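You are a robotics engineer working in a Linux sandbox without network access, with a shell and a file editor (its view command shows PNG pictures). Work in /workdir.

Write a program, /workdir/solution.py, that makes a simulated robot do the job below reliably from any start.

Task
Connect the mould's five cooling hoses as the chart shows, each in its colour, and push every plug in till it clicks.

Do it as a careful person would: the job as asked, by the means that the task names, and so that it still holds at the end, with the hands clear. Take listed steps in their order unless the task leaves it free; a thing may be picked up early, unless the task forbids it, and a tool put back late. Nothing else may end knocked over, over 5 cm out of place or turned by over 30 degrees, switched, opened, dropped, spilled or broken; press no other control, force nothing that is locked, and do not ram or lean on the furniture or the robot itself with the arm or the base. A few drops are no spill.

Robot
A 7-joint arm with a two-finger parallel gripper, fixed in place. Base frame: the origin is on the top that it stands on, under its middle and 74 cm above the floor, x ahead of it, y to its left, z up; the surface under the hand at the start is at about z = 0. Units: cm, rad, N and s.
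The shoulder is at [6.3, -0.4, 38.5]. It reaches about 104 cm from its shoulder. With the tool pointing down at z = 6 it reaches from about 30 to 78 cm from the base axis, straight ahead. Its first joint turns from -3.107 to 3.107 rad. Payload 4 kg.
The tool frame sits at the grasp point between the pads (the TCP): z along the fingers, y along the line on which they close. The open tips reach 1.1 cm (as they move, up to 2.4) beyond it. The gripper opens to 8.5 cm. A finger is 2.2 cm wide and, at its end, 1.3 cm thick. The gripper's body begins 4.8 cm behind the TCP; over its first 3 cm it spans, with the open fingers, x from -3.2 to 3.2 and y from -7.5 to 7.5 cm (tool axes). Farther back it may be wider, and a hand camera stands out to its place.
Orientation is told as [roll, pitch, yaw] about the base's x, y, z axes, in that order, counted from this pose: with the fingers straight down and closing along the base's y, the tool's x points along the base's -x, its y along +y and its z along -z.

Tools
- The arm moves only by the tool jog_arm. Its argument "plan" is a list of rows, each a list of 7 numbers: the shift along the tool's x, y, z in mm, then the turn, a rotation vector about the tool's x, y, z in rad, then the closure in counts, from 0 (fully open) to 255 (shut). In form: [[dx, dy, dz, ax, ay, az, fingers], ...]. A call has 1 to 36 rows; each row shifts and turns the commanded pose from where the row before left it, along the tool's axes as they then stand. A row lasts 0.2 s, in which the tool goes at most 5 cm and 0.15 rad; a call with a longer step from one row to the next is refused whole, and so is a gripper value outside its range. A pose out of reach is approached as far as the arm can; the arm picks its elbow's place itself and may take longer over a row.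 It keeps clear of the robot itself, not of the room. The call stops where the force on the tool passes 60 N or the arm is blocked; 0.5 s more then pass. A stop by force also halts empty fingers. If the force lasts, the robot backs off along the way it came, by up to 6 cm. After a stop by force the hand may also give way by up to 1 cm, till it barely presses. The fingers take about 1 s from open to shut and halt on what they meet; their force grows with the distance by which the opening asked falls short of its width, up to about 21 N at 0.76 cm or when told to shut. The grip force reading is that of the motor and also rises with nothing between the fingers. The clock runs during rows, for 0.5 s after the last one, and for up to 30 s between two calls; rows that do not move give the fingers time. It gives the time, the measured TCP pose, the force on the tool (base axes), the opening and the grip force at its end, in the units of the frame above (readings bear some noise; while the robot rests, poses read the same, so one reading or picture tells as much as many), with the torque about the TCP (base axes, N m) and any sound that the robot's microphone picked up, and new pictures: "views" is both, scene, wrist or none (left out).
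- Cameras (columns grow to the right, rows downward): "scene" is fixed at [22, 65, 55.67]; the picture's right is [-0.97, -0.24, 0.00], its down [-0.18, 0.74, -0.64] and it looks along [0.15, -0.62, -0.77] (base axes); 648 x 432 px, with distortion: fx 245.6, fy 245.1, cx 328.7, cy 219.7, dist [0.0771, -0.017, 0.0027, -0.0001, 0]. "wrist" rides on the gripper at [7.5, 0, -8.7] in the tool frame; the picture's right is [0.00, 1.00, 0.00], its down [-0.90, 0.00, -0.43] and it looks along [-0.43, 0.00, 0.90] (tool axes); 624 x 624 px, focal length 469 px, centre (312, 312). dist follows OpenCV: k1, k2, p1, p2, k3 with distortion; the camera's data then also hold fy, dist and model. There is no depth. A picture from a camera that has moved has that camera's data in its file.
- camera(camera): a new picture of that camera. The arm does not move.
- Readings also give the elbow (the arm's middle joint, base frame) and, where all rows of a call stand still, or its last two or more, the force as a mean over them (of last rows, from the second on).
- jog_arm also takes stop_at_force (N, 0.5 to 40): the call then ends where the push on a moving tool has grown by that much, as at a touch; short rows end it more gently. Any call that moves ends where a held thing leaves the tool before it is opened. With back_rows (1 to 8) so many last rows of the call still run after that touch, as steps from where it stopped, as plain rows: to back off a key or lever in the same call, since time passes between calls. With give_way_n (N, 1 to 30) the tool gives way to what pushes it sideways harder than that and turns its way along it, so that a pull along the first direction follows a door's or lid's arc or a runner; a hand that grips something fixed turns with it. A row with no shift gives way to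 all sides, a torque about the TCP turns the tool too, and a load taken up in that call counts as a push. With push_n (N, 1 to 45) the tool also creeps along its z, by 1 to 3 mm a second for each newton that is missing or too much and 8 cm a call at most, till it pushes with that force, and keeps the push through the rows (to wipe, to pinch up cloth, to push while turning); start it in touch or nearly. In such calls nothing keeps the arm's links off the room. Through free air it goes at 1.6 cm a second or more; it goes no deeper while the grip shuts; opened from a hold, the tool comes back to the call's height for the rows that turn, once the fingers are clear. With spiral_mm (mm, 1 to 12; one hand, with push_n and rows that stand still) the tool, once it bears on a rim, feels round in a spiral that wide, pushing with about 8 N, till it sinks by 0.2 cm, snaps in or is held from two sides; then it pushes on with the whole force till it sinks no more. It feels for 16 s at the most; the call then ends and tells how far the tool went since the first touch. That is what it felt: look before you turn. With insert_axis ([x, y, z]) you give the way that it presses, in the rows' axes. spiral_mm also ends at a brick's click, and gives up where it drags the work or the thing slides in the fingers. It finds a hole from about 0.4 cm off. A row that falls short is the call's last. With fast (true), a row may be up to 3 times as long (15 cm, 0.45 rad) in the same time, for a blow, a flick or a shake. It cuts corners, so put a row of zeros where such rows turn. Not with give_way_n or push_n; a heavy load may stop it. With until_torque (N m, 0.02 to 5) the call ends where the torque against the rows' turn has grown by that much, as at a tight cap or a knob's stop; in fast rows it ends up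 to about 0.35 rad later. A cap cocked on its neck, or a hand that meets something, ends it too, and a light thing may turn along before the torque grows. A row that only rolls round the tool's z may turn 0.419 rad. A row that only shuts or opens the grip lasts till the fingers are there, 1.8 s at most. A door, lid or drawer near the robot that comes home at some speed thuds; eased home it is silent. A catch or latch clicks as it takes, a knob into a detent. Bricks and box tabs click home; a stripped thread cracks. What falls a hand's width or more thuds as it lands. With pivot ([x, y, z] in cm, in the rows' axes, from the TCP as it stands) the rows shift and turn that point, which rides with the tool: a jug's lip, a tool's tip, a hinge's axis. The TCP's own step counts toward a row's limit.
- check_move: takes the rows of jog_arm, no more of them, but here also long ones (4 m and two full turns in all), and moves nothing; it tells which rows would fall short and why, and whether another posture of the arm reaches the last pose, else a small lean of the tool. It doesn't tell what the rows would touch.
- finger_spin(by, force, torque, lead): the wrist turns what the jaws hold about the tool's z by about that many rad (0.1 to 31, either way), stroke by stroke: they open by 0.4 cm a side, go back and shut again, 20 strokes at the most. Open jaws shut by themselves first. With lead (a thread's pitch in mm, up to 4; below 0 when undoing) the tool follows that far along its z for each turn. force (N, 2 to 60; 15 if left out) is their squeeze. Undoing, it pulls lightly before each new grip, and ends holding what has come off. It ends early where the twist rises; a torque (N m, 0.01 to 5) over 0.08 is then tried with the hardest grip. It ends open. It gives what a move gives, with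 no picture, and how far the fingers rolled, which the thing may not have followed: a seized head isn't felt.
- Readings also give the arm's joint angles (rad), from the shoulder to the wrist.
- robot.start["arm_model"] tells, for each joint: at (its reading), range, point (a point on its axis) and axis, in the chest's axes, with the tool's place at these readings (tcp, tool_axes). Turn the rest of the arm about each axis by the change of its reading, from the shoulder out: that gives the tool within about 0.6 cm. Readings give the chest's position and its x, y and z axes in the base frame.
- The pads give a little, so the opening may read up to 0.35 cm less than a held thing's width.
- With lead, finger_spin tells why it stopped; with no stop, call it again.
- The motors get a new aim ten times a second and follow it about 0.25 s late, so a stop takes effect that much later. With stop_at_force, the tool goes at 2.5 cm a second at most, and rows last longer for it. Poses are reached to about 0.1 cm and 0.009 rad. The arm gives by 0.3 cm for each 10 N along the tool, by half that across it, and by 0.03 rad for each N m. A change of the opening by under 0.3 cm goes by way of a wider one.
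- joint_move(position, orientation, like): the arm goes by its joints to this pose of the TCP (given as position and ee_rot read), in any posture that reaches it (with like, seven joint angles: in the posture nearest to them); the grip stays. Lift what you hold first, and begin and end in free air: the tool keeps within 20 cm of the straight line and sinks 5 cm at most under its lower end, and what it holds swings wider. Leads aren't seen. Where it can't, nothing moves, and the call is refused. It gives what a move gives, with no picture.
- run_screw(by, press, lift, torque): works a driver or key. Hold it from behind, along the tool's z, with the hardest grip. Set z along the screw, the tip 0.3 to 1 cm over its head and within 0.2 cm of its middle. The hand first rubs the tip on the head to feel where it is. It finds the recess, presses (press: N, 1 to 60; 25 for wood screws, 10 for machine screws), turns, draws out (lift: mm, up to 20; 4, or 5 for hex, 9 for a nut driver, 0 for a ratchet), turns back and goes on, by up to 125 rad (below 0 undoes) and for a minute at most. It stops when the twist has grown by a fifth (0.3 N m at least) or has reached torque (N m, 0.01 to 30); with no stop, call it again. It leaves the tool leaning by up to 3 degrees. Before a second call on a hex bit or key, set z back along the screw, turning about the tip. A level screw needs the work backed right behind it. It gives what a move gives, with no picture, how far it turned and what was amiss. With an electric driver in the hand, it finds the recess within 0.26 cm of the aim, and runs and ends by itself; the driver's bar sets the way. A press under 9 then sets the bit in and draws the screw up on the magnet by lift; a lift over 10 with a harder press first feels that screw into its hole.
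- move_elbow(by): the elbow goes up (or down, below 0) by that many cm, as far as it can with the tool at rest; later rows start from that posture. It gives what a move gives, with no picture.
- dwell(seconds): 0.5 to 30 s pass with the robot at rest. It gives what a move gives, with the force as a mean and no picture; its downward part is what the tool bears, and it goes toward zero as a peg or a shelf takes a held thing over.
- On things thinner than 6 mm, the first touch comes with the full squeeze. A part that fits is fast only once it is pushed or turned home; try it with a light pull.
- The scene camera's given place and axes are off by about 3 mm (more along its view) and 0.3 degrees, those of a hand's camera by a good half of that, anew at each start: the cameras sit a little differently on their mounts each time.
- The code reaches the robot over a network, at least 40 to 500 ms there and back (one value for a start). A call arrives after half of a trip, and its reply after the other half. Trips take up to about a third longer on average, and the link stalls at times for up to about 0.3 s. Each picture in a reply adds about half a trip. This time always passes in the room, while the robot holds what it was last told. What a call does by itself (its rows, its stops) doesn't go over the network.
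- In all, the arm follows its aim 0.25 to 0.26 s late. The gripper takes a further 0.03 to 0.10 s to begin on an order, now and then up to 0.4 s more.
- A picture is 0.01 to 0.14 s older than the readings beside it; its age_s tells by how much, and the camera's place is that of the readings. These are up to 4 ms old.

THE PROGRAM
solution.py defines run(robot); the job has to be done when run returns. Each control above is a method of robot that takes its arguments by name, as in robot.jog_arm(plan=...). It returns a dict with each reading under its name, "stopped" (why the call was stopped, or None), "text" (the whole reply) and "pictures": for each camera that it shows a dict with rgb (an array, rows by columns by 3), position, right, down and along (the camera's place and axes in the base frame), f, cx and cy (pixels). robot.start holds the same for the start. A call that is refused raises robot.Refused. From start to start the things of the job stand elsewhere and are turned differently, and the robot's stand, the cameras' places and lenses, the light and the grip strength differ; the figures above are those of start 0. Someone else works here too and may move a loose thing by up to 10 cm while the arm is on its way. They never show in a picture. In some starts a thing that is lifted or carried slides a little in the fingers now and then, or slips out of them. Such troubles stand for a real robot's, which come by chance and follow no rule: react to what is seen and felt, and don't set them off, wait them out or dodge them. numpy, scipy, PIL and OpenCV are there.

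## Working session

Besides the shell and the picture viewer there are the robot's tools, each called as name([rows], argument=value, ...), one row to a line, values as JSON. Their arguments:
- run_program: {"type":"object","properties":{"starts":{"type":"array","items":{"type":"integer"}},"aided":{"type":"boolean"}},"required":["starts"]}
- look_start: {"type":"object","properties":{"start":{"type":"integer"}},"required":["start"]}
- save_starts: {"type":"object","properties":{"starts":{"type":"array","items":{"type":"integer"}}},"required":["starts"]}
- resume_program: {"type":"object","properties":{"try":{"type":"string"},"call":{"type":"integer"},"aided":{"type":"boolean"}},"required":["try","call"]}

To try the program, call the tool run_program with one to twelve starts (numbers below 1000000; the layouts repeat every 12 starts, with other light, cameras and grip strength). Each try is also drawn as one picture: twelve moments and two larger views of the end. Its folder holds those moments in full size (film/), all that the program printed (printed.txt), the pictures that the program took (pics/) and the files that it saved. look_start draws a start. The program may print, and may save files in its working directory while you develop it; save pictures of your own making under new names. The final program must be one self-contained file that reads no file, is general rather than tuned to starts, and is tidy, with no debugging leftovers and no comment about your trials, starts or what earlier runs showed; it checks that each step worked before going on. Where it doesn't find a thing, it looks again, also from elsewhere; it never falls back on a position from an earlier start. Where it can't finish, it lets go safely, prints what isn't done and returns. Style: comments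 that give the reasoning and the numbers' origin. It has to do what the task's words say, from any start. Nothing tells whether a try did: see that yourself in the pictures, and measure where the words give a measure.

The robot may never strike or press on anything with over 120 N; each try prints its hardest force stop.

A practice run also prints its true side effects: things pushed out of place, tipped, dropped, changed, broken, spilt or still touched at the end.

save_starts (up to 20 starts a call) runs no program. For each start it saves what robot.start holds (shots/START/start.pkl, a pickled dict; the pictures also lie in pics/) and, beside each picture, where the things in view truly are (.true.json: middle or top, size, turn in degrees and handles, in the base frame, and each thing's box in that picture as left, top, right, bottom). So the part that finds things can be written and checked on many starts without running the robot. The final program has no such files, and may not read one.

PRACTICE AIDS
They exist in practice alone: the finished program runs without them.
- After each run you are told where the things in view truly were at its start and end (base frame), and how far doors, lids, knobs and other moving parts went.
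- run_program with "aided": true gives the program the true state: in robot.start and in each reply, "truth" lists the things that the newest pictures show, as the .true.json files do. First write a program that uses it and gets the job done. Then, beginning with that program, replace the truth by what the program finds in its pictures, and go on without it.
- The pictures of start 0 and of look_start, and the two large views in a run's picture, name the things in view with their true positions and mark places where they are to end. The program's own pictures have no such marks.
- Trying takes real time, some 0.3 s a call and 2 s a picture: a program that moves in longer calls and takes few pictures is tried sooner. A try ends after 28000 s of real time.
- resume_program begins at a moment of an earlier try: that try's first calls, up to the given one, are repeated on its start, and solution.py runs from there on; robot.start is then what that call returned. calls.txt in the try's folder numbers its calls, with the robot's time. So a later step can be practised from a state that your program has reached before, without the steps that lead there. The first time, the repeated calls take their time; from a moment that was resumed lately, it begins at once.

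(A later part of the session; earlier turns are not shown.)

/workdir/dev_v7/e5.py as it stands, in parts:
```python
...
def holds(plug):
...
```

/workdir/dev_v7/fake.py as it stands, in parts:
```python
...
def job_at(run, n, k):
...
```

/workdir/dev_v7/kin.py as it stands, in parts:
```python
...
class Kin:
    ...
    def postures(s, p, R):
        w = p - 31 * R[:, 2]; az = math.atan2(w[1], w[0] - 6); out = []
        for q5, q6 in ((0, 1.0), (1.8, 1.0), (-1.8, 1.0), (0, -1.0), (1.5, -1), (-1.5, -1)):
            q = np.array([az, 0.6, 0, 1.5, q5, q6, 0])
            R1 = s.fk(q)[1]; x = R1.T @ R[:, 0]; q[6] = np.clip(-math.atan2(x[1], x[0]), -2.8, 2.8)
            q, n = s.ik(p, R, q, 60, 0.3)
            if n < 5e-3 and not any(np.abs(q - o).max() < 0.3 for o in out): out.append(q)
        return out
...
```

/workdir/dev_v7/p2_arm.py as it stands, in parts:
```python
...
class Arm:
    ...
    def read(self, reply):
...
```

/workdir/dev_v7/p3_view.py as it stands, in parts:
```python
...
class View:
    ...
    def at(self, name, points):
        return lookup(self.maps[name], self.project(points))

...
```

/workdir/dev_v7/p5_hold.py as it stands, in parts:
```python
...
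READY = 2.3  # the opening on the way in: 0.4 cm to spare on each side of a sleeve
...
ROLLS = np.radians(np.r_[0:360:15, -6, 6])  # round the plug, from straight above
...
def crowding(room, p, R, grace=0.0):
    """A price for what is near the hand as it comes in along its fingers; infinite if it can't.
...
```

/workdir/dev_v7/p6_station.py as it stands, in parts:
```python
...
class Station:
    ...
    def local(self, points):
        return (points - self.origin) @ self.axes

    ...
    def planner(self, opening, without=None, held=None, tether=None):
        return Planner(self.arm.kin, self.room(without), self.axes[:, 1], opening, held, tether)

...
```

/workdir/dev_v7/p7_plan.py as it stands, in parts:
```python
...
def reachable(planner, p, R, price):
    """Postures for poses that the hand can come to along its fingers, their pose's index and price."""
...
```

View /workdir/v/a.png

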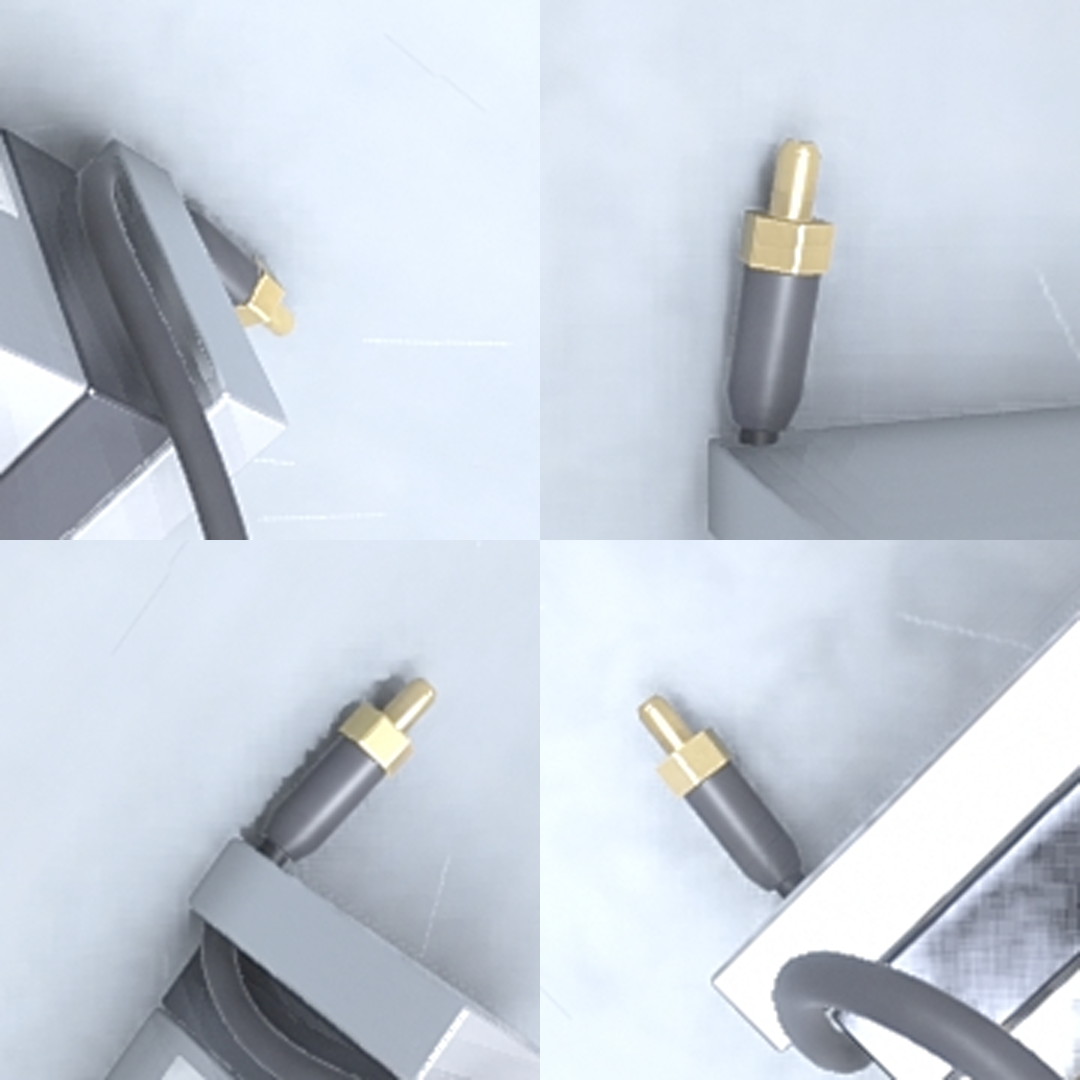

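```bash
cd /workdir/dev; cat fake.py | head -80; cat t8.py; cat off.py | head -30
```

```text
exec(open('/workdir/dev/off.py').read())
import traceback
class Fake:
    class Refused(Exception): pass
    def __init__(s, start, q):
        s.start = start; s.kin = Kinematics(start); s.q = np.array(q); s.op = 8.5; s.trail = []; s.n = 0
    def reply(s, **k):
        p, R = s.kin.forward(s.q)[:2]; s.n += 1
        return {'position': p, 'ee_rot': Rotation.from_matrix(R @ FINGERS_DOWN).as_euler('xyz'), 'joint angles': s.q, 'opening': s.op, 'wrist_force': [0, 0, 0], 'stopped': None, 'time': 0, **k}
    def joint_move(s, position, orientation, like):
        R = Rotation.from_euler('xyz', orientation).as_matrix() @ FINGERS_DOWN
        q = s.kin.solve(np.array([position]), R[None], np.array([like]), 10)[0][0]
        s.trail += list(np.linspace(s.q, q, 8)); s.q = q; return s.reply()
    def dwell(s, seconds): return s.reply()
    def jog_arm(s, plan, **o):
        p, R = s.kin.forward(s.q)[:2]
        for r in plan:
            p = p + R @ np.array(r[:3]) / 10; R = R @ spin(r[3:6]); s.q = s.kin.solve(p[None], R[None], s.q[None], 6)[0][0]; s.trail.append(s.q)
        s.op = max(1.47, 8.55 * (1 - plan[-1][6] / 255)); return s.reply()
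def run_dir(run, n): return '/workdir/runs/%03d_start%d' % (run, n)
def start_dict(n):
    return pickle.load(open(f'/workdir/shots/{n if os.path.exists(f"/workdir/shots/{n}") else n % 12}/start.pkl', 'rb'))
def job_at(run, n, k):
    d = pickle.load(open(run_dir(run, n) + '/survey%02d.pkl' % k, 'rb'))
    rb = Fake(start_dict(n), d['q']); job = Job(rb); st = job.station; job.arm.read(rb.reply())
    S = d['sockets']; o, ax, yaw = d['frame']; m = np.mean([S[x] for x in 'ABCD'], 0); e = S['A'] - S['C'] + S['B'] - S['D']
    st.furnish(np.r_[o[:2], yaw], np.r_[m[:2], math.atan2(e[1], e[0])]); st.sockets = S; st.mount.error = d['error']
    st.hoses = [Hose(h[0], [Plug(**p) for p in h[1]], *h[2:]) for h in d['hoses']]
    name = None
    for l in open(run_dir(run, n) + '/log.txt'):
        if l.startswith('CONNECT'): name = l.split()[3]
        if l.startswith(('  push', '  poke')) and 'snap' in l: st.home.add(name)
        if l.startswith('survey %d ' % k): break
    st.home = d.get('home', st.home); st.edge = d.get('edge', 26.5); job.d = d
    return job
_pics = {}
def views_at(run, n, d, mount, blocks, opening=8.5, after=0):
    if (run, n) not in _pics:
        fs = sorted(glob.glob(run_dir(run, n) + '/pics/*wrist.json'), key=lambda f: int(os.path.basename(f).split('_')[0]))
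        _pics[run, n] = fs, np.array([json.load(open(f))['position'] for f in fs]), np.array([json.load(open(f)).get('age_s', 0) for f in fs])
    fs, P, A = _pics[run, n]; out = []
    for k, e in enumerate(d['eyes']):
        far = norm(P - e[:3]) + (np.abs(A - d['ages'][k]) if d.get('ages') and d['ages'][k] is not None else 0)
        i = far.argmin(); v = View(loadpic(fs[i]), mount, opening); v.hide_behind(blocks); v.file = fs[i]; out.append(v)
    return out
exec(open('/workdir/dev/fake.py').read())
import sys
Station.picture = lambda s, **k: None
fit_plug = lambda v, p, st: Plug(p.colour, p.back, p.axis, .9)
Job.check_held = lambda s, h: h
Job.seat = lambda s, h, p, n: None
log_plug = lambda *a: None
_log = log; V = '-v' in sys.argv; args = [a for a in sys.argv[1:] if a != '-v']
log = lambda *a: None if str(a[0]).startswith(('  at', '  open') + (() if V else ('  prove',))) else _log(*a, '|') if V else print(*a, end=' | ')
cases = [tuple(map(int, a.split(','))) for a in args]
for run, n, k in cases:
    job = job_at(run, n, k); st = job.station; print(run, n, k, ''.join(sorted(st.home)), end=' : '); t = time.process_time()
    try:
        move = job.chooser.choose(); t1 = time.process_time() - t; (job.connect if isinstance(move, Connect) else job.shift)(move)
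        print('ok %.1fs' % t1, job.arm.robot.n, 'calls')
    except Stuck as e:
        tb = traceback.extract_tb(e.__traceback__); print('FAIL', e, [(f.name, f.lineno) for f in tb][1:], '%.1fs' % (time.process_time() - t))
import glob, os, json, types
__name__ = 'offline'
for f in ['p1_geom.py', 'dbg.py'] + sorted(glob.glob('/workdir/dev/p[2-9]*.py')):
    exec(compile(open(os.path.join('/workdir/dev', f)).read(), f, 'exec'))
def loadpic(f):
    f = f.replace('.png', '').replace('.json', '')
    d = json.load(open(f + '.json')); d = {k: (np.array(v) if isinstance(v, list) else v) for k, v in d.items()}
    d['rgb'] = cv2.imread(f + '.png')[..., ::-1].copy(); return d
def start_of(n):
    s = pickle.load(open(f'/workdir/shots/{n}/start.pkl', 'rb')); a = Arm(types.SimpleNamespace(start=s))
    return a, Mount(a, s['pictures']['wrist'])
def survey_dir(n): return glob.glob(f'/workdir/runs/00[89]_start{n}')[0]
def survey_pics(n): return [loadpic(f) for f in sorted(glob.glob(survey_dir(n) + '/pics/*wrist.png'))[1:]]
def save(name, ims, cols):
    ims = list(ims)
    while len(ims) % cols: ims.append(np.zeros_like(ims[0]))
    cv2.imwrite('/workdir/v/' + name, np.vstack([np.hstack(ims[i:i + cols]) for i in range(0, len(ims), cols)])[..., ::-1])
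STA = pickle.load(open('/workdir/dev/station.pkl', 'rb'))
def blocks_of(n):
    mo = STA[n][1]; Rm = spin(UP * mo[2]); o = np.r_[mo[:2], 0]; r = Room(); r.boxes = r.boxes[:1]
    r.add(o + Rm @ [0.7, 0, 4.15], (11.7, 5.8, 4.15), mo[2]); r.add(o + Rm @ [-25, 0, 2.9], (5.6, 5, 2.9), mo[2]); return r.boxes
def true_plugs(T):
    out = []
    for t in T:
        if t['name'].endswith(' hose'):
            for e in np.unique(np.array(t['corners']), axis=0):
                c = [np.array(x['centre']) for x in T if x['name'] == 'hose plug']
                c = sorted(c, key=lambda x: abs(norm(x - e) - 2.5))
                if c and abs(norm(c[0] - e) - 2.5) < 0.2: out.append(Plug(t['name'].split()[0], c[0] - 2.7 * unit(c[0] - e), c[0] - e))
    return out
```

```bash
cd /workdir/dev; cat > /tmp/a.py <<'E'
exec(open('/workdir/dev/fake.py').read())
job = job_at(36, 69, 1); st = job.station
h = [h for h in st.hoses if h.colour == 'black'][0]
plug = max(h.plugs, key=lambda p: st.local(p.back)[0])
print(st.local(plug.back), plug.axis @ st.axes, st.local(np.zeros(3)), plug.back)
room = st.room(h, plug.at(2.7))
for s in (2.2, 2.9, 3.6):
  for lean in (45, 25, 12, 0, -12, -25, -45):
    p, R, _, ln, depth = holds(room, plug.at(s)[None], plug.axis[None], np.radians([lean]), ROLLS, 0.7) if lean >= 0 else holds(room, plug.at(s)[None], -plug.axis[None], np.radians([-lean]), ROLLS, 0.7)
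    price = crowding(room, p, R)
    ok = np.isfinite(price)
    q, owner, pr = reachable(st.planner(READY), p[ok], R[ok], price[ok])
    q2, o2 = st.arm.kin.postures(p, R) if len(p) else ([], [])
    print(s, lean, len(p), ok.sum(), 'reach', len(q), 'raw reach', len(set(o2)), [np.round(R[i][:, 2] @ st.axes, 1).tolist() for i in np.flatnonzero(ok)[sorted(set(owner))]][:5])
E
OMP_NUM_THREADS=1 python3 /tmp/a.py
```

```text
[12.65  5.48  0.7 ] [ 0.99 -0.13  0.03] [-65.02   4.02   0.  ] [ 55.96 -53.88   0.7 ]
2.2 45 3 0 reach 0 raw reach 3 []
2.2 25 3 0 reach 0 raw reach 3 []
2.2 12 4 0 reach 0 raw reach 3 []
2.2 0 4 0 reach 0 raw reach 0 []
2.2 -12 4 3 reach 0 raw reach 0 []
2.2 -25 3 3 reach 0 raw reach 0 []
2.2 -45 3 2 reach 0 raw reach 0 []
2.9 45 3 0 reach 0 raw reach 3 []
2.9 25 3 0 reach 0 raw reach 3 []
2.9 12 4 0 reach 0 raw reach 3 []
2.9 0 4 2 reach 0 raw reach 0 []
2.9 -12 4 3 reach 0 raw reach 0 []
2.9 -25 3 3 reach 0 raw reach 0 []
2.9 -45 3 2 reach 0 raw reach 0 []
3.6 45 3 0 reach 0 raw reach 3 []
3.6 25 3 0 reach 0 raw reach 3 []
3.6 12 4 0 reach 0 raw reach 3 []
3.6 0 4 3 reach 0 raw reach 0 []
3.6 -12 4 3 reach 0 raw reach 0 []
3.6 -25 3 3 reach 0 raw reach 0 []
3.6 -45 3 2 reach 0 raw reach 0 []
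```

```bash
cd /workdir; cp -r dev dev_v8; cd dev; grep -n "log\b\|log(\|log_\|DEBUG" p[1-8]*.py | cut -c1-150; echo; awk 'length>115 {print FILENAME":"FNR": "length}' p[1-8]*.py | wc -l; python3 -c "import pyflakes" ; python3 -c "import pycodestyle"; cat ed.py; sed -n 78,100p p2_arm.py
```

```text
p2_arm.py:296:        log_reply(self, reply)
p2_arm.py:360:                log('joint_move refused', here, there, path[there], str(why)[:150])
p3_view.py:23:        self.age = picture.get("age_s")  # DEBUG
p3_view.py:217:    log('calibrate', len(marks), len(fitting), 'rms %.2f' % np.sqrt(np.mean(np.minimum(off, 2) ** 2)), 'err', x[:3], x[3:6] * 1000, 'dz
p6_station.py:68:            log('no way to look from', self.local(eye))
p6_station.py:94:            log('sighting %.2f' % score, np.array(pose))
p6_station.py:180:        log_hoses(self, views)
p7_plan.py:156:            log('  prove', plan.hose.colour, plan.end, plan.name, 'least %.1f risk %.1f' % (least, plan.risk), start and 'total %.1f' %
p7_plan.py:312:                        log('  shift', hose.colour, 'price %.1f %.1f' % (worth, total[k]), 'turn %.0f rise %.0f' % (math.degrees(norm(t
p8_job.py:36:                log('TROUBLE', trouble); log_scene(self)
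p8_job.py:50:        log('  at grip', arm.R.T @ (arm.p - p), arm.stopped)
p8_job.py:54:        log('  opening', arm.opening)
p8_job.py:61:        log('SHIFT', move.hose.colour)
p8_job.py:71:            log_scene(self)
p8_job.py:94:        log('CONNECT', hose.colour, end, name, 'price %.1f risk %.1f lean %.0f' % (move.price, move.risk, math.degrees(move.lean)))
p8_job.py:106:        log('  side %.0f fall %.0f' % tuple(np.degrees(wrap(bearing(np.array([outward, fall])) - station.yaw))))
p8_job.py:108:        log_scene(self)
p8_job.py:120:        log_scene(self)
p8_job.py:129:            log('  leave', self.station.local(low), self.station.local(arm.p), bool(arm.stopped))
p8_job.py:132:            log('HELD BACK'); log_scene(self)
p8_job.py:157:        log_plug(self, 'close', seen, plug, views)
p8_job.py:173:        log_plug(self, 'held', seen, held.moved(arm.p, arm.R), [view])
p8_job.py:195:            log('  push', force, tip(), arm.heard, bool(arm.stopped))
p8_job.py:230:            log('  regrip', arm.opening)
p8_job.py:236:        log('  pull', tip(), arm.heard, arm.stopped)
p8_job.py:270:        log('GIVING UP', trouble)
p8_job.py:275:    log('END', sorted(job.station.home), 'cpu %.0f' % time.process_time())

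20
def sub(f, a, b):
    s = open(f).read(); assert s.count(a) == 1, (f, a[:60], s.count(a)); open(f, 'w').write(s.replace(a, b))
def cut(f, a, b, new):
    """replace from the start of a up to (not including) b"""
    s = open(f).read(); assert s.count(a) == 1, (f, a[:60], s.count(a)); i = s.index(a); j = s.index(b, i + 1) if b else len(s); open(f, 'w').write(s[:i] + new + s[j:])
        return q[good], owner[good]


def tip_reach(opening):
    """How far the fingertips stand beyond the TCP: they swing on 5.75 cm links."""
    return math.sqrt(5.75 ** 2 - (opening / 2 - 0.57) ** 2) - 3.32


def finger_balls(opening):
    """Balls (x, y, z, radius in tool axes) that fill the two fingers and their links."""
    y, z = opening / 2, tip_reach(opening)
    one = [(x, y + 0.6, z - back, 0.6) for x in (-0.55, 0.55) for back in (0.55, 1.5, 2.5)]
    one += [(0, y + 1.2, z - 3.6, 1.35), (0, y + 2.0, z - 5.0, 1.35), (0, y + 0.8, z - 5.2, 1.9),
            (0, y / 2 + 4.1, z / 2 - 6.1, 1.2), (0, 5.7, -7.1, 1.2), (0, y / 2 + 1.0, -5.5, 2.1)]
    one = np.array(one)
    return np.r_[one, one * [1, -1, 1, 1]]


# The rest of the hand: palm, body, plug box, camera and its arm, wrist module, wrist.
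HAND_BALLS = np.array([
    (0, -1.8, -8.5, 3.0), (0, 1.8, -8.5, 3.0), (0, 0, -11.5, 4.0), (-4.4, 0, -9.6, 2.1),
    (-4.4, 0, -12, 2.1), (8.1, 0, -9.9, 2.1), (5.3, 0, -11.3, 1.3), (5.3, -3, -14.7, 2.2),
    (5.3, 0, -14.7, 2.2), (5.3, 3, -14.7, 2.2), (0, 0, -15.5, 4.3), (0, 0, -20, 4.5),Traceback (most recent call last):
  File "<string>", line 1, in <module>
    import pyflakes
ModuleNotFoundError: No module named 'pyflakes'
Traceback (most recent call last):
  File "<string>", line 1, in <module>
    import pycodestyle
ModuleNotFoundError: No module named 'pycodestyle'
```

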